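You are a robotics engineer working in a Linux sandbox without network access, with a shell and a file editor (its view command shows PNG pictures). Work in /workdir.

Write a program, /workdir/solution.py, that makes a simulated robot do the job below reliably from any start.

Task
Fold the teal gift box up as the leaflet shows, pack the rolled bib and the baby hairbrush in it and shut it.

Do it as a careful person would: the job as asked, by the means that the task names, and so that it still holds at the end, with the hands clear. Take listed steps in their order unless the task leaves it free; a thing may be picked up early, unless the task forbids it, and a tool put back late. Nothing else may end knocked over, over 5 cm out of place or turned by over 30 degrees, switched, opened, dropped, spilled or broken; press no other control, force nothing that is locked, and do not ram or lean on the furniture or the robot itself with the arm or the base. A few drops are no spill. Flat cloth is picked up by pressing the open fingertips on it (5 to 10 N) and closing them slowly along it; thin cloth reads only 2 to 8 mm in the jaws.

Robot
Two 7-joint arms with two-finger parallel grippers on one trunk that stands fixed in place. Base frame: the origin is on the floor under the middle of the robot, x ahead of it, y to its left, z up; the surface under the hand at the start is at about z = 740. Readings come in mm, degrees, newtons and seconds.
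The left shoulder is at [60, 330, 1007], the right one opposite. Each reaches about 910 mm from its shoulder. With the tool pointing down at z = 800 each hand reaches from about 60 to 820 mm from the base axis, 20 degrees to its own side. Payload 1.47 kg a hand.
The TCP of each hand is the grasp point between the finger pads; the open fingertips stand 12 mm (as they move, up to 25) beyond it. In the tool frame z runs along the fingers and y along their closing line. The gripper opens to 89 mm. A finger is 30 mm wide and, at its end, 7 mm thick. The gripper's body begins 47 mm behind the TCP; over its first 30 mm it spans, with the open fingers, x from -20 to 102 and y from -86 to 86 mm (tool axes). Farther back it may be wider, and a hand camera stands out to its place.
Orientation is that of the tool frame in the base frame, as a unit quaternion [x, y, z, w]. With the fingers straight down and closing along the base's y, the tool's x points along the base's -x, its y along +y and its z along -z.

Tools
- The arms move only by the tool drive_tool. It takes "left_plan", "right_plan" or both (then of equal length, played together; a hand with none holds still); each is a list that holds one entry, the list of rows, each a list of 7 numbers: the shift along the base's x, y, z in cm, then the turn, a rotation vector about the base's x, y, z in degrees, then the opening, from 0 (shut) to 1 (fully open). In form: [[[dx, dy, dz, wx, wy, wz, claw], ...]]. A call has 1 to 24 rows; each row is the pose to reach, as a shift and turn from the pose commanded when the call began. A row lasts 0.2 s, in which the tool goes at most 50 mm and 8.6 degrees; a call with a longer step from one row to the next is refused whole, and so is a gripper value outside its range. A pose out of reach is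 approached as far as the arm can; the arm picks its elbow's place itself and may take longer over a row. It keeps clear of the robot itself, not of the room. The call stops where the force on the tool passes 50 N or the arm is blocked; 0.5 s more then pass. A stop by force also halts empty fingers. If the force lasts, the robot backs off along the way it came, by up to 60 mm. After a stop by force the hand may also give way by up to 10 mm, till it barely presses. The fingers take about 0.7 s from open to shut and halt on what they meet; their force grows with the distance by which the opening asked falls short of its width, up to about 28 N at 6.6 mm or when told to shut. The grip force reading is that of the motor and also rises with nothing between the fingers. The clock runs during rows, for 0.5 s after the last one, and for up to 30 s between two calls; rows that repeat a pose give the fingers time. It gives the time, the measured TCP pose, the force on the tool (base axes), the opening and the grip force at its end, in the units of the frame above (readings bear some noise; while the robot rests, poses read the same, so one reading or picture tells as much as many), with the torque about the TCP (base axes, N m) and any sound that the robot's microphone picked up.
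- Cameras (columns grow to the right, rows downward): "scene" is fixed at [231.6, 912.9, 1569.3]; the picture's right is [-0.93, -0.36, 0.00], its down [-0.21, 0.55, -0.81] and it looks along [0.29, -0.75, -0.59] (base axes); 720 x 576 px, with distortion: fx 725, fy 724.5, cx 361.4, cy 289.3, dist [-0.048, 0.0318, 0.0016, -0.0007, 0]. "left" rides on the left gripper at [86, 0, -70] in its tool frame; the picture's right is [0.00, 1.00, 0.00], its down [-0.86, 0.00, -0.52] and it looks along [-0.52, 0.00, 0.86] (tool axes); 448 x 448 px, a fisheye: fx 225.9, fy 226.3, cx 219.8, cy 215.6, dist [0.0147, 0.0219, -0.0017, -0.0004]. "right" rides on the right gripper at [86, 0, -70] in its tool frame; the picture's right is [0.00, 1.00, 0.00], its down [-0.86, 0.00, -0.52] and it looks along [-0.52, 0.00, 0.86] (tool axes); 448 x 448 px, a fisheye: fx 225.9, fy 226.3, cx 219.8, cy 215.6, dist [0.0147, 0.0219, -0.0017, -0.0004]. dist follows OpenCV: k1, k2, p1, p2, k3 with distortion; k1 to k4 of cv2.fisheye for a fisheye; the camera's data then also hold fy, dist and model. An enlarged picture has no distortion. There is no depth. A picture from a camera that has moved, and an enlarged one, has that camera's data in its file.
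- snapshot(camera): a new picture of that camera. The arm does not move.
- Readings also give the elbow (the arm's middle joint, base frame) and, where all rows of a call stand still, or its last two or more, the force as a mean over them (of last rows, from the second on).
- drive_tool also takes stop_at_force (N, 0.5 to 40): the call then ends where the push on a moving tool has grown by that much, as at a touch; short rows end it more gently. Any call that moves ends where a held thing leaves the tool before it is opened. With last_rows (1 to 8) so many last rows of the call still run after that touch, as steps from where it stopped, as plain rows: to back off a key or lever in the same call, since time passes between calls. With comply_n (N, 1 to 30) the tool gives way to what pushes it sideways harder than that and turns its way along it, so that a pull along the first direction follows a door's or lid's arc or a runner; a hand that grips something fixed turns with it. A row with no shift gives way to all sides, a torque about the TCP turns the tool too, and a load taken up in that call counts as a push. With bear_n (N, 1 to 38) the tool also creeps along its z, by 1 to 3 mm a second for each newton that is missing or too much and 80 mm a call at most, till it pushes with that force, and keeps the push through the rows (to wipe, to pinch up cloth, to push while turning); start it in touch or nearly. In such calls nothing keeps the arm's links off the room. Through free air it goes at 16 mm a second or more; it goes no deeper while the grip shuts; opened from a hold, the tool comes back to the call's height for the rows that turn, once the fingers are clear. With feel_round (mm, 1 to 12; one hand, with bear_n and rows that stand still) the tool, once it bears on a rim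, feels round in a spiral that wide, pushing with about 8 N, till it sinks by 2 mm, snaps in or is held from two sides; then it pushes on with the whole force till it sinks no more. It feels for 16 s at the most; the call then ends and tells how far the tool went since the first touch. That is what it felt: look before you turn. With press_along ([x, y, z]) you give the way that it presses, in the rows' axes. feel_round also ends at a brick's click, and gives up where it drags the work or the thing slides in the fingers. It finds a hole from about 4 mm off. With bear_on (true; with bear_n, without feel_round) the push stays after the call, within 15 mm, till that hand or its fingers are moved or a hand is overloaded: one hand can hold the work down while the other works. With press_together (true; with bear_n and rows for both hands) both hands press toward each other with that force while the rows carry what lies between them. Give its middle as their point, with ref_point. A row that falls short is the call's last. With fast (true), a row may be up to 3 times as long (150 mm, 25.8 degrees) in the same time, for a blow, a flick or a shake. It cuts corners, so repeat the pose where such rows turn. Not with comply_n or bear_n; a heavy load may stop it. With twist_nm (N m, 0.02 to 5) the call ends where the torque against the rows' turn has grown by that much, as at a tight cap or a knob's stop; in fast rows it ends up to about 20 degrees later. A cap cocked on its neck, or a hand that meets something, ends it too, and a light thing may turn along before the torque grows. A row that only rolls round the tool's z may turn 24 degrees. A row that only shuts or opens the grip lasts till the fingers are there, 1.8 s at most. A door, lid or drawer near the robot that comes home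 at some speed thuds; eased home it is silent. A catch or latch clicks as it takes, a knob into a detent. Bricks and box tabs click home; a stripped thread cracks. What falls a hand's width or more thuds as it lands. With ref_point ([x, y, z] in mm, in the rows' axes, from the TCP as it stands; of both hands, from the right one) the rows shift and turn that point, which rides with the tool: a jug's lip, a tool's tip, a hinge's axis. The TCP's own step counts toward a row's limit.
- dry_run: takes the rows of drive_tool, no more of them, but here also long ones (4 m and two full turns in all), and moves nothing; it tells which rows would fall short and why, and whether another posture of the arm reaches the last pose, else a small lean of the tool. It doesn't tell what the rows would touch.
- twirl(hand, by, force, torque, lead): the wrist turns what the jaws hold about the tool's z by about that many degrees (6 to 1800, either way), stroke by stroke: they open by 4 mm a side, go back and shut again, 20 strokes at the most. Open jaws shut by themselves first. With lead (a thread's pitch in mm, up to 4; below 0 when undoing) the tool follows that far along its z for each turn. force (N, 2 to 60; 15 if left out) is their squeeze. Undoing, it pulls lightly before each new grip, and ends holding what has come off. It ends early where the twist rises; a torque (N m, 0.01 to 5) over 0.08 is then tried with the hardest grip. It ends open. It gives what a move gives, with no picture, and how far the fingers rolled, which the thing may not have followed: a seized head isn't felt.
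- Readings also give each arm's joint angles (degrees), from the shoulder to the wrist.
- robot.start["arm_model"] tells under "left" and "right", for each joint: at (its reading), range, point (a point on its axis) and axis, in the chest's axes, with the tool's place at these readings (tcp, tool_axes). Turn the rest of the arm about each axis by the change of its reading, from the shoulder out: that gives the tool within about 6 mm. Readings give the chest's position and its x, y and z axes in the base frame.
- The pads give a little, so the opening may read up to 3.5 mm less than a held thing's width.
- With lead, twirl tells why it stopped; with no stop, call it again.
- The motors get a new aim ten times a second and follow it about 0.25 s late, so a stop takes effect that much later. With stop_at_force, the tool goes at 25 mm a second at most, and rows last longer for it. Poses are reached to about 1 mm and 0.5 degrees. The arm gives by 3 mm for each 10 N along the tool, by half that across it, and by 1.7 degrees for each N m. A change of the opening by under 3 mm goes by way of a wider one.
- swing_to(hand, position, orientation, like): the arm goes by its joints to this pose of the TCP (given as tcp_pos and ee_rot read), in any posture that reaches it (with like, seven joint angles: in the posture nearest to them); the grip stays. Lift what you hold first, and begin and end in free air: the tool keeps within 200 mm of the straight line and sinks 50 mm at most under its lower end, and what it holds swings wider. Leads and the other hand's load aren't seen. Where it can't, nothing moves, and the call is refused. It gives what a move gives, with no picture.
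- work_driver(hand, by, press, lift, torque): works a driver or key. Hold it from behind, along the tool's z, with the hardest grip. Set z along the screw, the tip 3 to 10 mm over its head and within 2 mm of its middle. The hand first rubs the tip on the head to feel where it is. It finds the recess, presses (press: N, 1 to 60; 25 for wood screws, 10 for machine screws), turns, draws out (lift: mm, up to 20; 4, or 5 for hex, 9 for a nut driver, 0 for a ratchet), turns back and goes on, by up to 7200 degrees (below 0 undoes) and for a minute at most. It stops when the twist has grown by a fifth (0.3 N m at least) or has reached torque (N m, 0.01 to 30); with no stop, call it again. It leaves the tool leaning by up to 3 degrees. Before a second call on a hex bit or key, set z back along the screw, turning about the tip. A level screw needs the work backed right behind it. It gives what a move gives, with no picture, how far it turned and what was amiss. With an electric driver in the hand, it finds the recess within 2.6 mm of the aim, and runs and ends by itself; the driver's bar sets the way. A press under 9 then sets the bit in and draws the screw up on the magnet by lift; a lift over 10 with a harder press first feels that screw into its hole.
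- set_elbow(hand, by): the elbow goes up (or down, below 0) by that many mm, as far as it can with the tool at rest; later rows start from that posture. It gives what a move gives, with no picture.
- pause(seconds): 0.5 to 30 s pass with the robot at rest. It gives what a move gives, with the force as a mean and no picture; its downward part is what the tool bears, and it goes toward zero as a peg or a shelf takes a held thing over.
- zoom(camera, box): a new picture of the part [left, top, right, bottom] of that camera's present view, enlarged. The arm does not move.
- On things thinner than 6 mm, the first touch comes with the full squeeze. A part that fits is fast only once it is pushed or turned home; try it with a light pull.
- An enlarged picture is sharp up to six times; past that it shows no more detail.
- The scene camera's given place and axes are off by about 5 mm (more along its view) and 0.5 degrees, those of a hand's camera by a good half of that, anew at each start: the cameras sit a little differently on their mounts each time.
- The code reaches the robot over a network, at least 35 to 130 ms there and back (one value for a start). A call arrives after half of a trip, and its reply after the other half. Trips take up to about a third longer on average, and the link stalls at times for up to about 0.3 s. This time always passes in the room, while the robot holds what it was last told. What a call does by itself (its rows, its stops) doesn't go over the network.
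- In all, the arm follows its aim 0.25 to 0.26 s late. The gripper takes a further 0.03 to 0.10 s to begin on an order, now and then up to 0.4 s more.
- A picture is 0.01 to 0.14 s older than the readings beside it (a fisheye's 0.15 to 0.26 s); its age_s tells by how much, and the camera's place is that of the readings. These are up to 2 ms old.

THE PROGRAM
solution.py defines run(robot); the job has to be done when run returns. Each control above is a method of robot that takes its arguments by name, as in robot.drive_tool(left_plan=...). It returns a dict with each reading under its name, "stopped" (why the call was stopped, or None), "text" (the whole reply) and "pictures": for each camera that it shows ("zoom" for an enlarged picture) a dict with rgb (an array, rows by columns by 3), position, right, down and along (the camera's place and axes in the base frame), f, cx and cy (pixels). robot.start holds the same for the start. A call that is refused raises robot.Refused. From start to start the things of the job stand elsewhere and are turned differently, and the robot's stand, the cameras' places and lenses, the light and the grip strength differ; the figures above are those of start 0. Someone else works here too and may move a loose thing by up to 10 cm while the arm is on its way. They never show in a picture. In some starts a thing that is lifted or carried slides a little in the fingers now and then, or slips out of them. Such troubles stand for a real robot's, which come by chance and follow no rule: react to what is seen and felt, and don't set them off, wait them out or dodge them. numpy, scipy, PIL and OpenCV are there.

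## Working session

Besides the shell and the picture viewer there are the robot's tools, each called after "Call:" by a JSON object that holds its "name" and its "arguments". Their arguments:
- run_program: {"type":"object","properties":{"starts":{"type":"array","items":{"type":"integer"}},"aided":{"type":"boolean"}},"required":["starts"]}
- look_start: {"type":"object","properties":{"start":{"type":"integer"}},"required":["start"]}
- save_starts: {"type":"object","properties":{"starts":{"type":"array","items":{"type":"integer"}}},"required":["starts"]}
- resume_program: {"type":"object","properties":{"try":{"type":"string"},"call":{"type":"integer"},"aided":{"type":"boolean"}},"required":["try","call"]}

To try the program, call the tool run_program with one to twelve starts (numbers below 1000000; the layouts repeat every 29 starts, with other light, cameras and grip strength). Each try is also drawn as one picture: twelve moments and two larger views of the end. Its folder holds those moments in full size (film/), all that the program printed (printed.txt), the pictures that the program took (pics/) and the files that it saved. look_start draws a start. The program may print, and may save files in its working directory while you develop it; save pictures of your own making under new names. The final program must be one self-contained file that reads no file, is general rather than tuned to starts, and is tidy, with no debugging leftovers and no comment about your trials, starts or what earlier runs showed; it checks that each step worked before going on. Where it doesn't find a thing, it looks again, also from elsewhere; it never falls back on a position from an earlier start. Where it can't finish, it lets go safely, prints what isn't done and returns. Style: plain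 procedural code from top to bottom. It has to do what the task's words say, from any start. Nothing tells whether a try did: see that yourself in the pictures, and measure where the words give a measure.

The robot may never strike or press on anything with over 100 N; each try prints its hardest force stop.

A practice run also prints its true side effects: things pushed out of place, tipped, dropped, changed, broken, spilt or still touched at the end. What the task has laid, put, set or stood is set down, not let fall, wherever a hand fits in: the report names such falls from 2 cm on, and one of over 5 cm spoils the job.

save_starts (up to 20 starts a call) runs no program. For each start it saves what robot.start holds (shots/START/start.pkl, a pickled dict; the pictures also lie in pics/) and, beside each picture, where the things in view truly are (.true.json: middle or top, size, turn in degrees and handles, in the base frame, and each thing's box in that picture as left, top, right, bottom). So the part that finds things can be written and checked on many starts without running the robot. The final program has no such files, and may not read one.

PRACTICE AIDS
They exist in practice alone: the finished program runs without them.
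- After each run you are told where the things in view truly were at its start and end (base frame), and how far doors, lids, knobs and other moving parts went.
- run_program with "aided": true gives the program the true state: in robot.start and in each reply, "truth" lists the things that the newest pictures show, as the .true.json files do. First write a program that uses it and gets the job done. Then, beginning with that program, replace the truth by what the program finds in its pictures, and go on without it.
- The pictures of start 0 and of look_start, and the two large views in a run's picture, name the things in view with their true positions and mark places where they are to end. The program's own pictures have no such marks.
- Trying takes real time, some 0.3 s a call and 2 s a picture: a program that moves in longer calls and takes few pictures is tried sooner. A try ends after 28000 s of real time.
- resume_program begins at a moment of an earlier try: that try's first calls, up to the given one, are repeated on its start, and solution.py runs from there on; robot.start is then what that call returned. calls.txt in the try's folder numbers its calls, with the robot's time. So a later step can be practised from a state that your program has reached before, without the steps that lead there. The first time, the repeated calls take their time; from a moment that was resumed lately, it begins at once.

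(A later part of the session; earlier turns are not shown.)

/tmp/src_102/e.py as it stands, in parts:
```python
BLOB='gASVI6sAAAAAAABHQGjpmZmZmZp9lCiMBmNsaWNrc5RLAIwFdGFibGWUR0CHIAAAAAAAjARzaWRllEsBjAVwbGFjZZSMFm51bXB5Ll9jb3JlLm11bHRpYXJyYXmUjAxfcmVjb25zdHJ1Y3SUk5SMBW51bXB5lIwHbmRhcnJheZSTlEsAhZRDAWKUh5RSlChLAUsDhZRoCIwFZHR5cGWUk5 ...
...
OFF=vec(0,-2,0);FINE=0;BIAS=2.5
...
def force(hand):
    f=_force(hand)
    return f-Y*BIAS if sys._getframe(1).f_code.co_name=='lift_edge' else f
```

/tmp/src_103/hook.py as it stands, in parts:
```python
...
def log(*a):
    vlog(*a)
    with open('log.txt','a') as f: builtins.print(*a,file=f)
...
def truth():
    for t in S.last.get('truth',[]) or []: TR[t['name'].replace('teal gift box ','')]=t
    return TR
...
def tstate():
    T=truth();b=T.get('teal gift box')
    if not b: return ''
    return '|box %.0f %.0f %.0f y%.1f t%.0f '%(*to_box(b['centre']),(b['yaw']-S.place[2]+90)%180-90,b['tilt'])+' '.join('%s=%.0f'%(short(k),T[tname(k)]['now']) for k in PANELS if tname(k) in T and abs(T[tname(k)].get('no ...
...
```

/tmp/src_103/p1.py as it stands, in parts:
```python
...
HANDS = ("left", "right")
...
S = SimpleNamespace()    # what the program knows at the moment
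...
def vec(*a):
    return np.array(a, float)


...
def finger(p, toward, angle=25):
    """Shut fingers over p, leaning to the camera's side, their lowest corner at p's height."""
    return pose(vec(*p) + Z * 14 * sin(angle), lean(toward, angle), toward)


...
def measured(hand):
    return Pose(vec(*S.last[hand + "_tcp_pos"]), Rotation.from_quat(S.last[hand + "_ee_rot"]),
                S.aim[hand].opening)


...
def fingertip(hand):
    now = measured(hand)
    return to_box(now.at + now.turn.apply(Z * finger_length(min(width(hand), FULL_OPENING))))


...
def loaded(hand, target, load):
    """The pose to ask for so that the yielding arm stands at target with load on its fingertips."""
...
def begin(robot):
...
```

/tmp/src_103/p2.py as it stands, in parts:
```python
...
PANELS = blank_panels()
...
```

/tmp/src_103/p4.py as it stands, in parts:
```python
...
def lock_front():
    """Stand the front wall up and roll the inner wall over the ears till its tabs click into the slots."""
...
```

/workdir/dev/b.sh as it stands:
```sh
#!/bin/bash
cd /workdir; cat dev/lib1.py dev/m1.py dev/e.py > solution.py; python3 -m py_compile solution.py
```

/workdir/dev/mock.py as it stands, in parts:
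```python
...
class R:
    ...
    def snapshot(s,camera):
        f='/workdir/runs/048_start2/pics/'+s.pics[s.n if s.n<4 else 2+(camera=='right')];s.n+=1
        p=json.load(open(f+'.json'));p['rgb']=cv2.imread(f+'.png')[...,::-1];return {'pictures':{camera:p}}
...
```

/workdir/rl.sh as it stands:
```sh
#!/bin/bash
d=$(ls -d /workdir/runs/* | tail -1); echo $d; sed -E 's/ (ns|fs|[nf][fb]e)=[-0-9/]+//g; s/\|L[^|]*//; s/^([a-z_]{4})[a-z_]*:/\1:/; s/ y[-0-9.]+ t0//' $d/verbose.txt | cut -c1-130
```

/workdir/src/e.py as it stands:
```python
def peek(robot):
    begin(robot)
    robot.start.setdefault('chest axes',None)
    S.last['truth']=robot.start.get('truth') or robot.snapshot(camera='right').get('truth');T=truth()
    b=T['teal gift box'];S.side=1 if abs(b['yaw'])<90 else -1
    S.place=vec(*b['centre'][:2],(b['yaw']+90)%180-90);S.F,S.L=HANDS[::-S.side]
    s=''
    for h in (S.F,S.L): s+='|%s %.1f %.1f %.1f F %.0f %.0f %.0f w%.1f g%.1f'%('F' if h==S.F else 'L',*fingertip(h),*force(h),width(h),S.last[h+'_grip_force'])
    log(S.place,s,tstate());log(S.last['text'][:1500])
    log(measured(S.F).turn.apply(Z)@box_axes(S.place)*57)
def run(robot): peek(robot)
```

Call:
{"name": "resume_program", "arguments": {"try": "103_start872389", "call": 204, "aided": true}}

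```text
start 872389: the program ran to its end; ended at 380 s after 0 calls; force stops 0; side effects: gift box is still touched; gift box front is still touched; gift box inner is still touched; picture: runs/104_start872389/film.png
truly, at the start (base frame, mm): teal gift box middle [617.0, -91.0, 741.0], turned 18.0 degrees; rolled bib middle [868.0, 241.0, 753.0], turned -46.0 degrees; teal gift box inside top [616.0, -89.0, 743.0], turned 18.0 degrees; baby hairbrush middle [692.0, -412.0, 752.0], turned -55.0 degrees; thumb nut middle [575.0, -622.0, 748.0], turned 90.0 degrees; thumb nut middle [575.0, -684.0, 748.0], turned 90.0 degrees; thumb nut middle [575.0, -560.0, 748.0], turned 90.0 degrees; thumb nut middle [575.0, -746.0, 748.0], turned 90.0 degrees
truly, at the end (base frame, mm): teal gift box middle [587.0, -104.0, 741.0], turned 2.0 degrees; rolled bib middle [722.0, 275.0, 753.0], turned -1.0 degrees; teal gift box inside top [587.0, -103.0, 743.0], turned 2.0 degrees; baby hairbrush middle [692.0, -412.0, 752.0], turned -55.0 degrees; teal gift box front wall middle [590.0, -189.0, 767.0], turned to 71.4 degrees (shut 90.0, open 0.0); teal gift box inner wall middle [589.0, -165.0, 797.0], turned to 3.1 degrees (shut 90.0, open 0.0); teal gift box wall top middle [590.0, -194.0, 793.0], turned to 96.1 degrees (shut 90.0, open 0.0); teal gift box right front ear middle [658.0, -171.0, 770.0], turned to 97.8 degrees (shut 90.0, open 0.0); teal gift box back wall middle [584.0, -1.0, 741.0], turned to 0.2 degrees (shut 90.0, open 0.0); teal gift box left back ear middle [516.0, -29.0, 769.0], turned to 81.8 degrees (shut 90.0, open 0.0); teal gift box right back ear middle [654.0, -24.0, 769.0], turned to 81.0 degrees (shut 90.0, open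 0.0); teal gift box right side middle [685.0, -101.0, 768.0], turned to 86.8 degrees (shut 90.0, open 0.0); teal gift box left side middle [489.0, -107.0, 768.0], turned to 86.8 degrees (shut 90.0, open 0.0); teal gift box lid middle [581.0, 97.0, 742.0], turned to -0.1 degrees (shut 90.0, open 0.0); teal gift box right lid wing middle [693.0, 104.0, 742.0], turned to 0.0 degrees (shut 90.0, open 0.0); teal gift box left lid wing middle [468.0, 96.0, 742.0], turned to 0.0 degrees (shut 90.0, open 0.0)
truly, parts that move: teal gift box left front ear turns from 90 (shut) to 0 (open) degrees: -0 at the start, -20.9 to 140.5 on the way, 97.6 at the end; teal gift box lid flap turns from 90 (shut) to 0 (open) degrees: 0 at the start, -0.1 to 0 on the way, -0 at the end; teal gift box left side turns from 90 (shut) to 0 (open) degrees: 0 at the start, 0 to 143.7 on the way, 86.8 at the end; teal gift box lid turns from 90 (shut) to 0 (open) degrees: -0 at the start, -0.1 to -0 on the way, -0.1 at the end; teal gift box left lid wing turns from 90 (shut) to 0 (open) degrees: 0 at the start, 0 to 0 on the way, 0 at the end; teal gift box front wall turns from 90 (shut) to 0 (open) degrees: -0 at the start, -0 to 71.4 on the way, 71.4 at the end; teal gift box wall top turns from 90 (shut) to 0 (open) degrees: -0 at the start, -0.1 to 157.6 on the way, 96.1 at the end; teal gift box inner wall turns from 90 (shut) to 0 (open) degrees: -0 at the start, -1.6 to 12.4 on the way, 3.1 at the end
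```

```bash
cd /workdir; d=$(ls -d runs/* | tail -1); cat $d/log.txt | cut -c1-250; cat $d/printed.txt | tail -5; for r in runs/093_start25 runs/093_start5 runs/093_start2; do grep -E '^(roll_inner|lock_front)' $r/verbose.txt | sed -E 's/ (ns|fs|[nf][fb]e)=[-0-9/]+//g; s/\|L[^|]*//' | tail -10| cut -c1-130; echo; done
```

```text
[ 587. -104.    2.] |F 4.7 -70.5 12.3 F -3 -4 9 w58.0 g15.5|L 0.6 34.3 9.1 F -1 -9 30 w0.0 g16.4 |box 0 0 1 y0.0 t0 fw=71 wt=96 iw=3 ns=87 nfe=98 nbe=82 fs=87 ffe=98 fbe=81
time_s: 380.3
left_tcp_pos: [585.7, -58.8, 770.8]
left_ee_rot: [0.682, 0.694, -0.153, 0.172]
left_force: [-0.3, -8.6, 29.5]
left_mean force: [0.58, -8.56, 29.12]
left_ft_torque: [-0.16, -0.04, 0.01]
left_grip_width: 0.0
left_grip_force: 16.4
left_joint angles: [63.4, 51.6, -41.9, 92.2, 74.7, 52.8, 76.6]
left_elbow: [204.1, 122.2, 1159.8]
right_tcp_pos: [593.9, -173.5, 773.4]
right_ee_rot: [1.0, 0.014, 0.005, 0.019]
right_force: [-3.3, -4.4, 9.2]
right_mean force: [-2.98, -4.87, 9.87]
right_ft_torque: [-0.03, -0.07, 0.07]
right_grip_width: 58.0
right_grip_force: 15.5
right_joint angles: [28.9, 32.5, -13.1, 107.3, 7.3, 41.2, 10.8]
right_elbow: [240.5, -243.5, 1225.4]
left joints allow a turn about the tool's z of: [320.0, -100.0]
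right joints allow a turn about the tool's z of: [190.0, -220.0]
chest position: [-0.7, -0.0, 1007.0]
chest axes: [[1.0, 0.0, 0.0008], [0.0, 1.0, 0.0002], [-0.0008, -0.0002, 1.0]]
[  0.5  -2.2 -57. ]
roll_inner_wall:1309 t265|F 0.3 -62.0 32.6 F -1 3 6 w42.7|box -2 -0 1 y0.6 t0 fw=83 wt=75 iw=50
roll_inner_wall:1309 t266|F -0.2 -62.6 25.4 F 1 2 1 w37.0|box -2 -0 1 y0.6 t0 fw=88 wt=96 iw=39
roll_inner_wall:1309 t267|F -0.4 -63.5 22.1 F 2 1 2 w37.1|box -2 -0 1 y0.6 t0 fw=88 wt=97 iw=43
roll_inner_wall:1309 t268|F -1.2 -65.3 12.2 F -0 1 2 w31.4|box -2 -0 1 y0.6 t0 fw=89 wt=98 iw=57
roll_inner_wall:1312 t270|F -0.2 -66.6 6.1 F -1 2 3 w30.9|box -2 -0 1 y0.6 t0 fw=89 wt=98 iw=62
roll_inner_wall:1313 t271|F -0.1 -70.1 6.2 F -3 -7 8 w16.4|box -2 -0 1 y0.6 t0 fw=90 wt=71 iw=101
roll_inner_wall:1316 t273|F 0.3 -73.4 5.9 F 0 15 0 w9.2|box -1 0 1 y0.6 t0 fw=90 wt=72 iw=108
roll_inner_wall:1320 t274|F 0.3 -73.3 5.8 F 1 1 -1 w9.2|box -1 0 1 y0.6 t0 fw=90 wt=72 iw=108
lock_front:1330 t276|F 0.7 -73.4 9.5 F -0 -0 -0 w45.3|box -1 0 1 y0.6 t0 fw=90 wt=84 iw=95
lock_front:1331 t276|F -0.9 -74.2 83.8 F -0 -0 -1 w45.3|box -1 0 1 y0.6 t0 fw=90 wt=84 iw=95

roll_inner_wall:1309 t370|F -0.0 -62.2 38.3 F -4 -2 13 w42.7|box -0 1 1 y-0.3 t0 fw=80 wt=72 iw=47
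roll_inner_wall:1309 t371|F -0.4 -60.5 29.1 F 1 1 1 w38.9|box -0 1 1 y-0.3 t0 fw=87 wt=87 iw=43
roll_inner_wall:1309 t372|F -1.0 -63.2 22.3 F 1 1 0 w36.9|box -0 1 1 y-0.3 t0 fw=88 wt=96 iw=45
roll_inner_wall:1309 t373|F -0.7 -65.2 13.0 F -1 2 3 w31.7|box -0 1 1 y-0.3 t0 fw=89 wt=98 iw=58
roll_inner_wall:1312 t374|F 0.7 -65.9 7.3 F -1 2 3 w30.3|box -0 1 1 y-0.3 t0 fw=89 wt=97 iw=62
roll_inner_wall:1313 t376|F 1.0 -69.6 7.1 F -3 -3 4 w15.3|box -0 1 1 y-0.3 t0 fw=90 wt=70 iw=103
roll_inner_wall:1316 t378|F 1.2 -72.7 7.0 F 0 17 1 w9.1|box -0 1 1 y-0.3 t0 fw=90 wt=72 iw=108
roll_inner_wall:1320 t379|F 1.2 -72.8 6.8 F 1 2 2 w9.1|box -0 0 1 y-0.3 t0 fw=90 wt=73 iw=107
lock_front:1330 t380|F 0.8 -74.0 9.9 F 0 -0 -0 w45.3|box -0 0 1 y-0.3 t0 fw=90 wt=83 iw=96
lock_front:1331 t381|F 0.7 -74.1 84.4 F 1 0 -0 w45.3|box -0 0 1 y-0.3 t0 fw=90 wt=83 iw=96

roll_inner_wall:1309 t268|F 0.0 -60.3 37.7 F -4 -0 15 w44.5|box 0 2 1 y0.4 t0 fw=80 wt=71 iw=49
roll_inner_wall:1309 t269|F -0.7 -59.2 25.7 F 0 3 0 w36.7|box 0 2 1 y0.4 t0 fw=87 wt=88 iw=47
roll_inner_wall:1309 t270|F -1.0 -63.2 21.6 F -0 2 -0 w36.7|box 0 2 1 y0.4 t0 fw=88 wt=96 iw=48
roll_inner_wall:1309 t271|F -0.5 -65.3 12.4 F 1 3 2 w31.2|box 0 2 1 y0.4 t0 fw=89 wt=97 iw=60
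roll_inner_wall:1312 t272|F 0.4 -65.4 7.2 F -0 3 3 w31.7|box 0 2 1 y0.4 t0 fw=89 wt=97 iw=62
roll_inner_wall:1313 t274|F 0.3 -66.0 7.3 F -2 4 5 w21.3|box 0 2 1 y0.4 t0 fw=90 wt=79 iw=88
roll_inner_wall:1316 t276|F 0.4 -71.8 7.5 F -2 14 5 w9.8|box 0 2 1 y0.4 t0 fw=90 wt=73 iw=107
roll_inner_wall:1320 t277|F 0.4 -71.7 7.3 F -1 3 3 w9.1|box 0 2 1 y0.4 t0 fw=90 wt=74 iw=106
lock_front:1330 t278|F 0.4 -74.3 9.4 F 1 -0 0 w45.0|box 0 2 1 y0.4 t0 fw=90 wt=83 iw=96
lock_front:1331 t280|F -0.7 -74.0 85.2 F -0 1 0 w45.0|box 0 2 1 y0.4 t0 fw=90 wt=83 iw=96
```

```bash
cd /workdir; cat > dev/lock.py <<'E'
def run(robot):
    import json
    st=pickle.loads(base64.b64decode(BLOB))[1]
    robot.start.update({k:v for k,v in st['start'].items() if k not in robot.start})
    begin(robot)
    S.last['truth']=robot.start.get('truth') or robot.snapshot(camera='right').get('truth');T=truth()
    b=T['teal gift box'];S.side=1 if abs(b['yaw'])<90 else -1
    S.place=vec(*b['centre'][:2],(b['yaw']+90)%180-90);S.F,S.L=HANDS[::-S.side];S.bench=S.place.copy()
    for h in HANDS: S.aim[h]=S.aim[h]._replace(opening=0)
    log('F',fingertip(S.F),'L',fingertip(S.L),tstate())
    S.pin=SimpleNamespace(hand=S.L,point=(0,35,3),push=25,pose=finger((0,35,3),Y,25));S.aim[S.L]=loaded(S.L,measured(S.L),force(S.L))
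    S.folds={k:80 for k in PANELS if 'side' in k or 'ear' in k};S.folds.update({'wall top':91,'inner wall':6})
    S.place=S.place+OFF;S.failures=0
    try: lock_front()
    except Hitch as e: log('HITCH',e)
E
cat > dev/mk2.py <<'E'
import sys,base64,os
b=base64.b64encode(open('/workdir/runs/097_start141411/state8.pkl','rb').read()).decode()
open('/workdir/src/e.py','w').write('BLOB=%r\n%s\n'%(b,sys.argv[1])+open('/workdir/dev/lock.py').read())
os.system('/workdir/b.sh')
E
python3 dev/mk2.py "OFF=vec(0,0,0)"; grep -ho ' g[0-9]*|' runs/093_*/verbose.txt | sort | uniq -c
```

```text
12:33:38
```

Call:
{"name": "resume_program", "arguments": {"try": "103_start872389", "call": 178, "aided": true}}

```text
start 872389: the program ran to its end; ended at 397 s after 37 calls; force stops 1, the hardest at 50 N; side effects: gift box is still touched; picture: runs/105_start872389/film.png
truly, at the start (base frame, mm): teal gift box middle [617.0, -91.0, 741.0], turned 18.0 degrees; rolled bib middle [868.0, 241.0, 753.0], turned -46.0 degrees; teal gift box inside top [616.0, -89.0, 743.0], turned 18.0 degrees; baby hairbrush middle [692.0, -412.0, 752.0], turned -55.0 degrees; thumb nut middle [575.0, -622.0, 748.0], turned 90.0 degrees; thumb nut middle [575.0, -684.0, 748.0], turned 90.0 degrees; thumb nut middle [575.0, -560.0, 748.0], turned 90.0 degrees; thumb nut middle [575.0, -746.0, 748.0], turned 90.0 degrees
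truly, at the end (base frame, mm): teal gift box middle [583.0, -109.0, 741.0], turned -1.0 degrees; rolled bib middle [722.0, 275.0, 753.0], turned -1.0 degrees; teal gift box inside top [583.0, -107.0, 743.0], turned -1.0 degrees; baby hairbrush middle [692.0, -412.0, 752.0], turned -55.0 degrees; teal gift box back wall middle [585.0, -6.0, 744.0], turned to 4.6 degrees (shut 90.0, open 0.0); teal gift box left back ear middle [514.0, -30.0, 771.0], turned to 81.1 degrees (shut 90.0, open 0.0); teal gift box right back ear middle [657.0, -32.0, 772.0], turned to 80.2 degrees (shut 90.0, open 0.0); teal gift box inner wall middle [582.0, -213.0, 809.0], turned to -0.2 degrees (shut 90.0, open 0.0); teal gift box right side middle [684.0, -111.0, 768.0], turned to 81.2 degrees (shut 90.0, open 0.0); teal gift box left side middle [484.0, -108.0, 768.0], turned to 83.3 degrees (shut 90.0, open 0.0); teal gift box wall top middle [582.0, -223.0, 781.0], turned to 67.6 degrees (shut 90.0, open 0.0); teal gift box front wall middle [582.0, -205.0, 760.0], turned to 43.4 degrees (shut 90.0, open 0.0); teal gift box right front ear middle [654.0, -189.0, 772.0], turned to 80.2 degrees (shut 90.0, open 0.0); teal gift box left front ear middle [511.0, -187.0, 771.0], turned to 79.7 degrees (shut 90.0, open 0.0); teal gift box lid middle [587.0, 92.0, 750.0], turned to -1.5 degrees (shut 90.0, open 0.0); teal gift box right lid wing middle [699.0, 93.0, 750.0], turned to 0.0 degrees (shut 90.0, open 0.0)
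truly, parts that move: teal gift box left front ear turns from 90 (shut) to 0 (open) degrees: -0 at the start, -20.9 to 140.5 on the way, 79.7 at the end; teal gift box lid flap turns from 90 (shut) to 0 (open) degrees: 0 at the start, -0.1 to 0 on the way, -0 at the end; teal gift box left side turns from 90 (shut) to 0 (open) degrees: 0 at the start, 0 to 143.7 on the way, 83.3 at the end; teal gift box lid turns from 90 (shut) to 0 (open) degrees: -0 at the start, -1.5 to -0 on the way, -1.5 at the end; teal gift box left lid wing turns from 90 (shut) to 0 (open) degrees: 0 at the start, 0 to 0 on the way, 0 at the end; teal gift box front wall turns from 90 (shut) to 0 (open) degrees: -0 at the start, -0 to 82.5 on the way, 43.4 at the end; teal gift box wall top turns from 90 (shut) to 0 (open) degrees: -0 at the start, -0.1 to 157.6 on the way, 67.6 at the end; teal gift box inner wall turns from 90 (shut) to 0 (open) degrees: -0 at the start, -1.6 to 12.4 on the way, -0.2 at the end
```

```bash
cd /workdir; cat > rl.sh <<'E'
#!/bin/bash
d=$(ls -d /workdir/runs/* | tail -1); echo $d; sed -E 's/ (ns|fs|[nf]be|nfe)=[-0-9/]+//g; s/\|L[^|]*//; s/^([a-z_]{4})[a-z_]*:/\1:/; s/ y[-0-9.]+ t0//; s/; the commanded.*//' $d/verbose.txt | grep -v -E '^(stra|left|right|chest|time)' | cut -c1-130
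E
./rl.sh
```

```text
/workdir/runs/105_start872389
F [ -3.5 -40.7 227.1] L [ 0.3 34.8  9. ] |box 0 0 1 wt=93 ffe=80
lock:1335 t336|F -3.6 -40.9 226.8 F -0 -1 -0|box 0 0 1 wt=93 ffe=80
stan:1295 t339|F 2.2 -128.3 164.9 F 0 -0 -0|box 0 0 1 wt=93 ffe=80
stan:1300 t353|F -0.9 -132.5 32.3 F 1 -0 -0 w50.4|box 0 0 1 wt=93 ffe=80
stan:1301 t354|F -0.4 -130.1 31.7 F -1 3 0 w3.3|box 0 0 1 wt=87 iw=2 ffe=80
stan:1302 t357|F 0.1 -111.4 61.5 F -3 -0 -4 w3.3|box 0 0 4 y0.0 t2 fw=30 wt=80 bw=2 ffe=80
stan:1303 t358|F 0.3 -121.6 49.3 F -1 2 -3 w3.3|box 0 0 1 fw=20 wt=79 ffe=80
stan:1304 t359|F 1.1 -112.2 43.4 F 0 -0 0 w87.9|box 0 0 1 fw=11 wt=82 ffe=80
stan:1305 t361|F -1.4 -96.6 14.9 F -0 -0 -1 w87.9|box 0 0 1 fw=9 wt=85 ffe=80
stan:1308 t365|F 0.3 -52.3 64.7 F 2 -4 -0 w88.8|box 0 0 1 fw=72 wt=84 ffe=90
stan:1310 t367|F -0.5 -68.2 56.6 F -0 -4 -1 w60.1|box 0 0 1 fw=68 wt=87 iw=2 ffe=87
roll:1317 t368|F -0.4 -69.9 50.3 F -5 -6 9 w58.9|box 0 0 1 fw=64 wt=97 iw=4 ffe=88
roll:1317 t369|F -0.3 -68.1 46.4 F -3 -4 12 w57.8|box 0 0 1 fw=65 wt=99 iw=8 ffe=91
roll:1317 t370|F 0.4 -67.6 42.9 F -6 -4 17 w58.3|box 0 0 1 fw=65 wt=97 iw=11 ffe=92
roll:1317 t372|F 1.5 -68.1 37.0 F -5 -6 18 w58.6|box 0 0 1 fw=66 wt=97 iw=11 ffe=93
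roll:1317 t373|F 3.2 -70.2 28.2 F -3 -5 18 w57.9|box 0 0 1 fw=66 wt=98 iw=9 ffe=92
roll:1320 t374|F 3.6 -71.8 14.7 F 1 -6 9 w54.6|box 0 0 1 fw=69 wt=96 ffe=90
roll:1321 t376|F 3.1 -71.9 14.2 F 2 -4 6 w55.9|box 0 0 1 fw=70 wt=96 iw=2 ffe=91
roll:1324 t377|F 3.2 -69.4 12.4 F -1 -4 9 w57.9|box 0 0 1 fw=72 wt=96 iw=2 ffe=94
roll:1324 t379|F 3.3 -70.3 13.1 F 1 -5 3 w57.9|box 0 1 1 fw=64 wt=97 iw=2 ffe=86
roll:1324 t381|F 3.5 -68.1 11.3 F -2 -3 9 w57.9|box 0 1 1 fw=73 wt=96 iw=3 ffe=98
roll:1324 t382|F 3.4 -69.0 12.1 F 1 -3 3 w57.2|box 0 2 1 fw=64 wt=97 iw=2 ffe=86
roll:1324 t384|F 3.1 -67.7 10.7 F -3 -4 7 w57.2|box 0 2 1 fw=72 wt=97 iw=3 ffe=98
roll:1324 t385|F 3.4 -68.5 11.9 F 2 -2 2 w57.2|box 0 2 1 fw=64 wt=97 iw=2 ffe=86
roll:1324 t387|F 3.4 -68.4 9.9 F -2 -4 6 w57.7|box 0 2 1 fw=72 wt=98 iw=3 ffe=96
roll:1324 t388|F 3.4 -68.3 10.9 F 3 -4 2 w57.3|box 0 3 1 fw=64 wt=98 iw=2 ffe=87
roll:1324 t390|F 3.1 -67.0 9.8 F 1 -4 7 w57.3|box 0 3 1 fw=72 wt=98 iw=3 ffe=98
roll:1324 t392|F 3.2 -68.3 10.7 F 2 -2 1 w57.3|box 0 3 1 fw=64 wt=98 iw=2 ffe=87
roll:1328 t393|F 3.3 -57.7 10.1 F 2 -9 10 w56.0|box 0 3 1 fw=81 wt=90 ffe=101
lock:1339 t395|F 2.8 -56.7 11.1 F 2 -8 8 w55.7|box 0 3 1 fw=82 wt=88 ffe=100
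lock:1340 t396|F -1.3 -50.1 75.0 F 6 0 -11 w54.3|box -2 5 33 y-2.0 t24 fw=56 wt=89 bw=24 ffe=83
   ! stopped in row 5 (left hand): the force on the tool passed its limit at 50 N (the readings are from after the stop)
insp:1062 t397|F 0.2 -49.3 108.5 F -1 -0 0|box -4 -2 1 fw=43 wt=68 bw=5 ffe=80
HITCH a hand was stopped in row 5 (left hand): the force on the tool passed its limit at 50 N (the readings are from after the sto
```

```bash
cd /workdir; md5sum solution.py tmp/solution_103.py; cp tmp/solution_103.py solution.py; md5sum solution.py; cat src/p[0-9].py | md5sum; wc -l src/p[0-9].py; cat dev/mk2.py; cat dev/lock.py; cat rl.sh; cat b.sh
```

```text
c3fc9361b9b4242efc43a69512312d96  solution.py
9c8444d051eaad9f0e904e4c895cc011  tmp/solution_103.py
9c8444d051eaad9f0e904e4c895cc011  solution.py
9c8444d051eaad9f0e904e4c895cc011  -
  279 src/p1.py
  459 src/p2.py
  361 src/p3.py
  525 src/p4.py
 1624 total
import sys,base64,os
b=base64.b64encode(open('/workdir/runs/097_start141411/state8.pkl','rb').read()).decode()
open('/workdir/src/e.py','w').write('BLOB=%r\n%s\n'%(b,sys.argv[1])+open('/workdir/dev/lock.py').read())
os.system('/workdir/b.sh')
def run(robot):
    import json
    st=pickle.loads(base64.b64decode(BLOB))[1]
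    robot.start.update({k:v for k,v in st['start'].items() if k not in robot.start})
    begin(robot)
    S.last['truth']=robot.start.get('truth') or robot.snapshot(camera='right').get('truth');T=truth()
    b=T['teal gift box'];S.side=1 if abs(b['yaw'])<90 else -1
    S.place=vec(*b['centre'][:2],(b['yaw']+90)%180-90);S.F,S.L=HANDS[::-S.side];S.bench=S.place.copy()
    for h in HANDS: S.aim[h]=S.aim[h]._replace(opening=0)
    log('F',fingertip(S.F),'L',fingertip(S.L),tstate())
    S.pin=SimpleNamespace(hand=S.L,point=(0,35,3),push=25,pose=finger((0,35,3),Y,25));S.aim[S.L]=loaded(S.L,measured(S.L),force(S.L))
    S.folds={k:80 for k in PANELS if 'side' in k or 'ear' in k};S.folds.update({'wall top':91,'inner wall':6})
    S.place=S.place+OFF;S.failures=0
    try: lock_front()
    except Hitch as e: log('HITCH',e)
#!/bin/bash
d=$(ls -d /workdir/runs/* | tail -1); echo $d; sed -E 's/ (ns|fs|[nf]be|nfe)=[-0-9/]+//g; s/\|L[^|]*//; s/^([a-z_]{4})[a-z_]*:/\1:/; s/ y[-0-9.]+ t0//; s/; the commanded.*//' $d/verbose.txt | grep -v -E '^(stra|left|right|chest|time)' | cut -c1-130
#!/bin/bash
cd /workdir; cat src/p[0-9].py src/hook.py src/e.py > solution.py; python3 -m py_compile solution.py; date +%T
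```

```bash
cd /workdir; cat src/p1.py
```

```text
"""Fold the teal gift box, pack the rolled bib and the baby hairbrush in it and shut it.

Lengths are in mm, angles in degrees, forces in N. Most places are given in the box's
frame: its origin is on the table under the middle of the base, x points away from the
robot and y toward the lid. S.F is the hand at the front wall's end of the blank and S.L
the hand at the lid's end. One hand pins the card to the table while the other folds.
"""
import re
from collections import namedtuple
from types import SimpleNamespace

import cv2
import numpy as np
from scipy.optimize import least_squares
from scipy.spatial.transform import Rotation

HANDS = ("left", "right")
SIDEWAYS = {"left": 1, "right": -1}
X, Y, Z = np.eye(3)
FULL_OPENING = 88.6
REACH = 712          # from the shoulder to the spot under the wrist
WRIST = 271          # from the fingertips to the wrist
HOVER = 110          # the hand's height for a look at a thing
CARRY = 68           # a carried thing's height, just over the box's walls
SURE = .75           # the agreement with a picture from which a thing counts as found
LIKELY = .7          # the same for a thing that has fallen
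CREASE_KEEPS = .57   # the share of its bend that a crease keeps when let go
GRIPS = {"bib": (0, 47), "brush": (-18, 16)}   # where along its length a thing is held, its width there
JOINT_GIVE = np.array([.83, .83, .87, 1.25, 1.2, 1.2, 1.2]) * 1e-6   # rad per N mm

Pose = namedtuple("Pose", "at turn opening")
S = SimpleNamespace()    # what the program knows at the moment


class Hitch(Exception):
    """A move or a step did not go as planned."""


def sin(a):
    return np.sin(np.radians(a))


def cos(a):
    return np.cos(np.radians(a))


def tan(a):
    return np.tan(np.radians(a))


def vec(*a):
    return np.array(a, float)


def unit(v):
    return v / np.linalg.norm(v, axis=-1, keepdims=True)


# ---------------------------------------------------------------- frames and poses

def box_axes(place):
    """The box frame's axes as columns, for a place (x, y, heading)."""
    c, s = cos(place[2]), sin(place[2])
    return np.array([[c, -s * S.side, 0], [s, c * S.side, 0], [0, 0, 1]])


def to_base(p, place=None):
    place = S.place if place is None else place
    return np.asarray(p, float) @ box_axes(place).T + (place[0], place[1], S.table)


def to_box(p, place=None):
    place = S.place if place is None else place
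    return (np.asarray(p, float) - (place[0], place[1], S.table)) @ box_axes(place)


def finger_length(opening):
    """How far the fingertips stand beyond the TCP."""
    return np.sqrt(55 ** 2 - (opening / 2 - 8.6) ** 2) - 30


def base_pose(tip, along, camera, opening=0):
    """Fingertips at tip, pointing along, the camera toward camera; all in the base frame."""
    z = unit(vec(*along))
    x = unit(camera - z * (camera @ z))
    turn = Rotation.from_matrix(np.column_stack([x, np.cross(z, x), z]))
    return Pose(tip - z * finger_length(opening), turn, opening)


def pose(tip, along, camera, opening=0):
    """As base_pose, in the box frame."""
    axes = box_axes(S.place)
    return base_pose(to_base(tip), axes @ along, axes @ camera, opening)


def lifted(target, height):
    return target._replace(at=target.at + Z * height)


def lean(toward, angle):
    """The fingers' direction when the hand leans from upright toward a side."""
    return -Z * cos(angle) - toward * sin(angle)


def finger(p, toward, angle=25):
    """Shut fingers over p, leaning to the camera's side, their lowest corner at p's height."""
    return pose(vec(*p) + Z * 14 * sin(angle), lean(toward, angle), toward)


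def cornering(y, z, tilt=15):
    """The front hand's shut fingers, leaning to its side, their corner that faces the lid at y, z."""
    return pose(vec(0, y, z) - (Y * cos(tilt) + Z * sin(tilt)) * 15, lean(-Y, tilt), -Y)


def outward(hand):
    """The box frame's direction toward this hand's own side."""
    return Y if hand == S.L else -Y


def other(hand):
    return HANDS[hand == "left"]


def shoulder(hand):
    chest = np.array(S.robot.start["chest axes"]).T
    return S.robot.start["chest position"] + chest @ S.robot.start["arm_model"][hand]["point"][0]


def reach_short(hand, wrists):
    """By how much the spots under the wrist lie out of the arm's reach."""
    return np.linalg.norm((wrists - shoulder(hand))[..., :2], axis=-1) - REACH


def reachable(hand, target):
    """The pose, leaning toward the shoulder as far as it has to for the arm to reach it."""
    for _ in range(20):
        arm = target.at - target.turn.apply(Z * (WRIST - 25)) - shoulder(hand)
        if np.linalg.norm(arm) < REACH + 3:
            break
        target = target._replace(turn=Rotation.from_rotvec(unit(np.cross(arm, Z)) * .035) * target.turn)
    return target


def measured(hand):
    return Pose(vec(*S.last[hand + "_tcp_pos"]), Rotation.from_quat(S.last[hand + "_ee_rot"]),
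                S.aim[hand].opening)


def width(hand):
    return S.last[hand + "_grip_width"]


def fingertip(hand):
    now = measured(hand)
    return to_box(now.at + now.turn.apply(Z * finger_length(min(width(hand), FULL_OPENING))))


def force(hand):
    return vec(*S.last[hand + "_force"]) @ box_axes(S.place)


def pins(hand):
    return bool(S.pin and S.pin.pose and S.pin.hand == hand)


def bears(hand):
    return hand + "_still pressing with" in S.last


def loaded(hand, target, load):
    """The pose to ask for so that the yielding arm stands at target with load on its fingertips."""
    model = S.robot.start["arm_model"][hand]
    turn, shift, points, axes = np.eye(3), np.zeros(3), [], []
    changes = np.radians(np.subtract(S.last[hand + "_joint angles"], model["at"]))
    for axis, point, change in zip(np.array(model["axis"]), np.array(model["point"]), changes):
        points.append(turn @ point + shift)
        axes.append(turn @ axis)
        step = Rotation.from_rotvec(unit(axis) * change).as_matrix()
        shift = shift + turn @ (point - step @ point)
        turn = turn @ step
    z = turn @ model["tool_axes"][2]
    jacobian = np.cross(axes, turn @ model["tcp"] + shift + 24 * z - points).T
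    give = jacobian * JOINT_GIVE @ jacobian.T + .18 * np.eye(3) + .09 * np.outer(z, z)
    return target._replace(at=target.at - give @ box_axes(S.place) @ load)


# ---------------------------------------------------------------- moving

def rows_through(start, targets, step, turn_step):
    rows = []
    for end in targets:
        turn = (end.turn * start.turn.inv()).as_rotvec()
        count = int(max(1, np.ceil(np.linalg.norm(end.at - start.at) / step - 1e-6),
                        np.ceil(np.degrees(np.linalg.norm(turn)) / turn_step - 1e-6)))
        steps = list(range(1, count + 1))
        if (start.at - end.at)[2] / count > 20 and end.at[2] < S.table + 50:   # ease down to the table
            steps[-1:] = count - .45, count - .15, count
        rows += [Pose(start.at + (end.at - start.at) * t, Rotation.from_rotvec(turn * t) * start.turn,
                      end.opening) for t in np.divide(steps, count)]
        start = end
    return rows


def drive(rows, options):
    """One call of drive_tool; gives the number of rows done."""
    plans = {}
    for hand, poses in rows.items():
        aim = S.aim[hand]
        plans[hand + "_plan"] = [[[*map(float, (p.at - aim.at) / 10),
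                                   *map(float, (p.turn * aim.turn.inv()).as_rotvec(degrees=True)),
                                   float(min(1, p.opening / FULL_OPENING))] for p in poses]]
    S.last = S.robot.drive_tool(**plans, **options)
    S.clicks += S.last["text"].count("click")
    short = re.findall(r"(left|right) hand out of reach.*?row (\d+).*?short by ([\d.]+) mm and ([\d.]+)",
                       S.last["text"])
    ended = re.findall(r"stopped in row (\d+)", S.last["text"]) + [s[1] for s in short]
    done = min([len(p) for p in rows.values()] + [max(1, int(n)) for n in ended])
    for hand, poses in rows.items():
        S.aim[hand] = poses[done - 1]
    for hand, _, shift, turn in short:
        S.aim[hand] = loaded(hand, measured(hand), force(hand))
    if S.last["stopped"]:
        S.aim.update({hand: measured(hand) for hand in HANDS if not bears(hand)})
    if any(float(shift) > 5 or float(turn) > 3 for _, _, shift, turn in short):
        raise Hitch("an arm could not reach")
    return done


def move(targets, step=45, turn_step=8, hold=0, free=False, **options):
    """Take the hands through their poses together. free: they end in the air, so that the
    measured poses can stand in for the asked ones. Gives True if stop_at_force ended it.
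    A stop makes both hands give way; after a harmless one both take up their work again."""
    paths = {hand: [path] if isinstance(path, Pose) else path for hand, path in targets.items()}
    rows = {hand: rows_through(S.aim[hand], paths.get(hand, [S.aim[hand]]), step, turn_step)
            for hand in HANDS}
    driven, stops = list(paths), 0
    while rows["left"]:
        count = max(map(len, rows.values())) + hold
        rows, hold = {hand: r + r[-1:] * (count - len(r)) for hand, r in rows.items()}, 0
        done = drive({hand: rows[hand][:24] for hand in driven}, options)
        stop = S.last["stopped"]
        if stop:
            lost_touch = "left the tool" in stop
            if "stop_at_force" in options and not lost_touch:
                return True
            if S.held or not lost_touch or stops == 4:
                raise Hitch("a hand was " + stop)
            driven = [hand for hand in HANDS if hand in paths or not bears(hand)]
            done, stops = done - 1, stops + 1
        rows = {hand: rows_through(S.aim[hand], r[done:], 48, 8.4) for hand, r in rows.items()}
    if free:
        S.aim.update({hand: measured(hand) for hand in paths if not pins(hand)})
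    return False


def swing(hand, target, posture):
    S.last = S.robot.swing_to(hand=hand, position=[float(v) for v in target.at],
                              orientation=[float(v) for v in target.turn.as_quat()],
                              like=[float(v) for v in posture])
    S.aim[hand] = measured(hand)
    if S.last["stopped"]:
        raise Hitch("a swing was stopped: " + S.last["stopped"])


def wait(seconds):
    S.last = S.robot.pause(seconds=seconds)
    S.clicks += S.last["text"].count("click")


def begin(robot):
    S.robot, S.last, S.clicks = robot, robot.start, 0
    S.table, S.side, S.place, S.bench = 740.0, 1, vec(0, 0, 0), None
    S.F, S.L = "right", "left"
    S.pin, S.held, S.locked = None, None, False
    S.folds, S.things, S.fallen = {}, {}, {}
    S.moved = []   # the panels that have been worked on since the box was last seen
    S.mounts = {hand: np.zeros(6) for hand in HANDS}
    S.aim = {hand: Pose(None, None, FULL_OPENING) for hand in HANDS}
    S.aim = {hand: measured(hand) for hand in HANDS}
```

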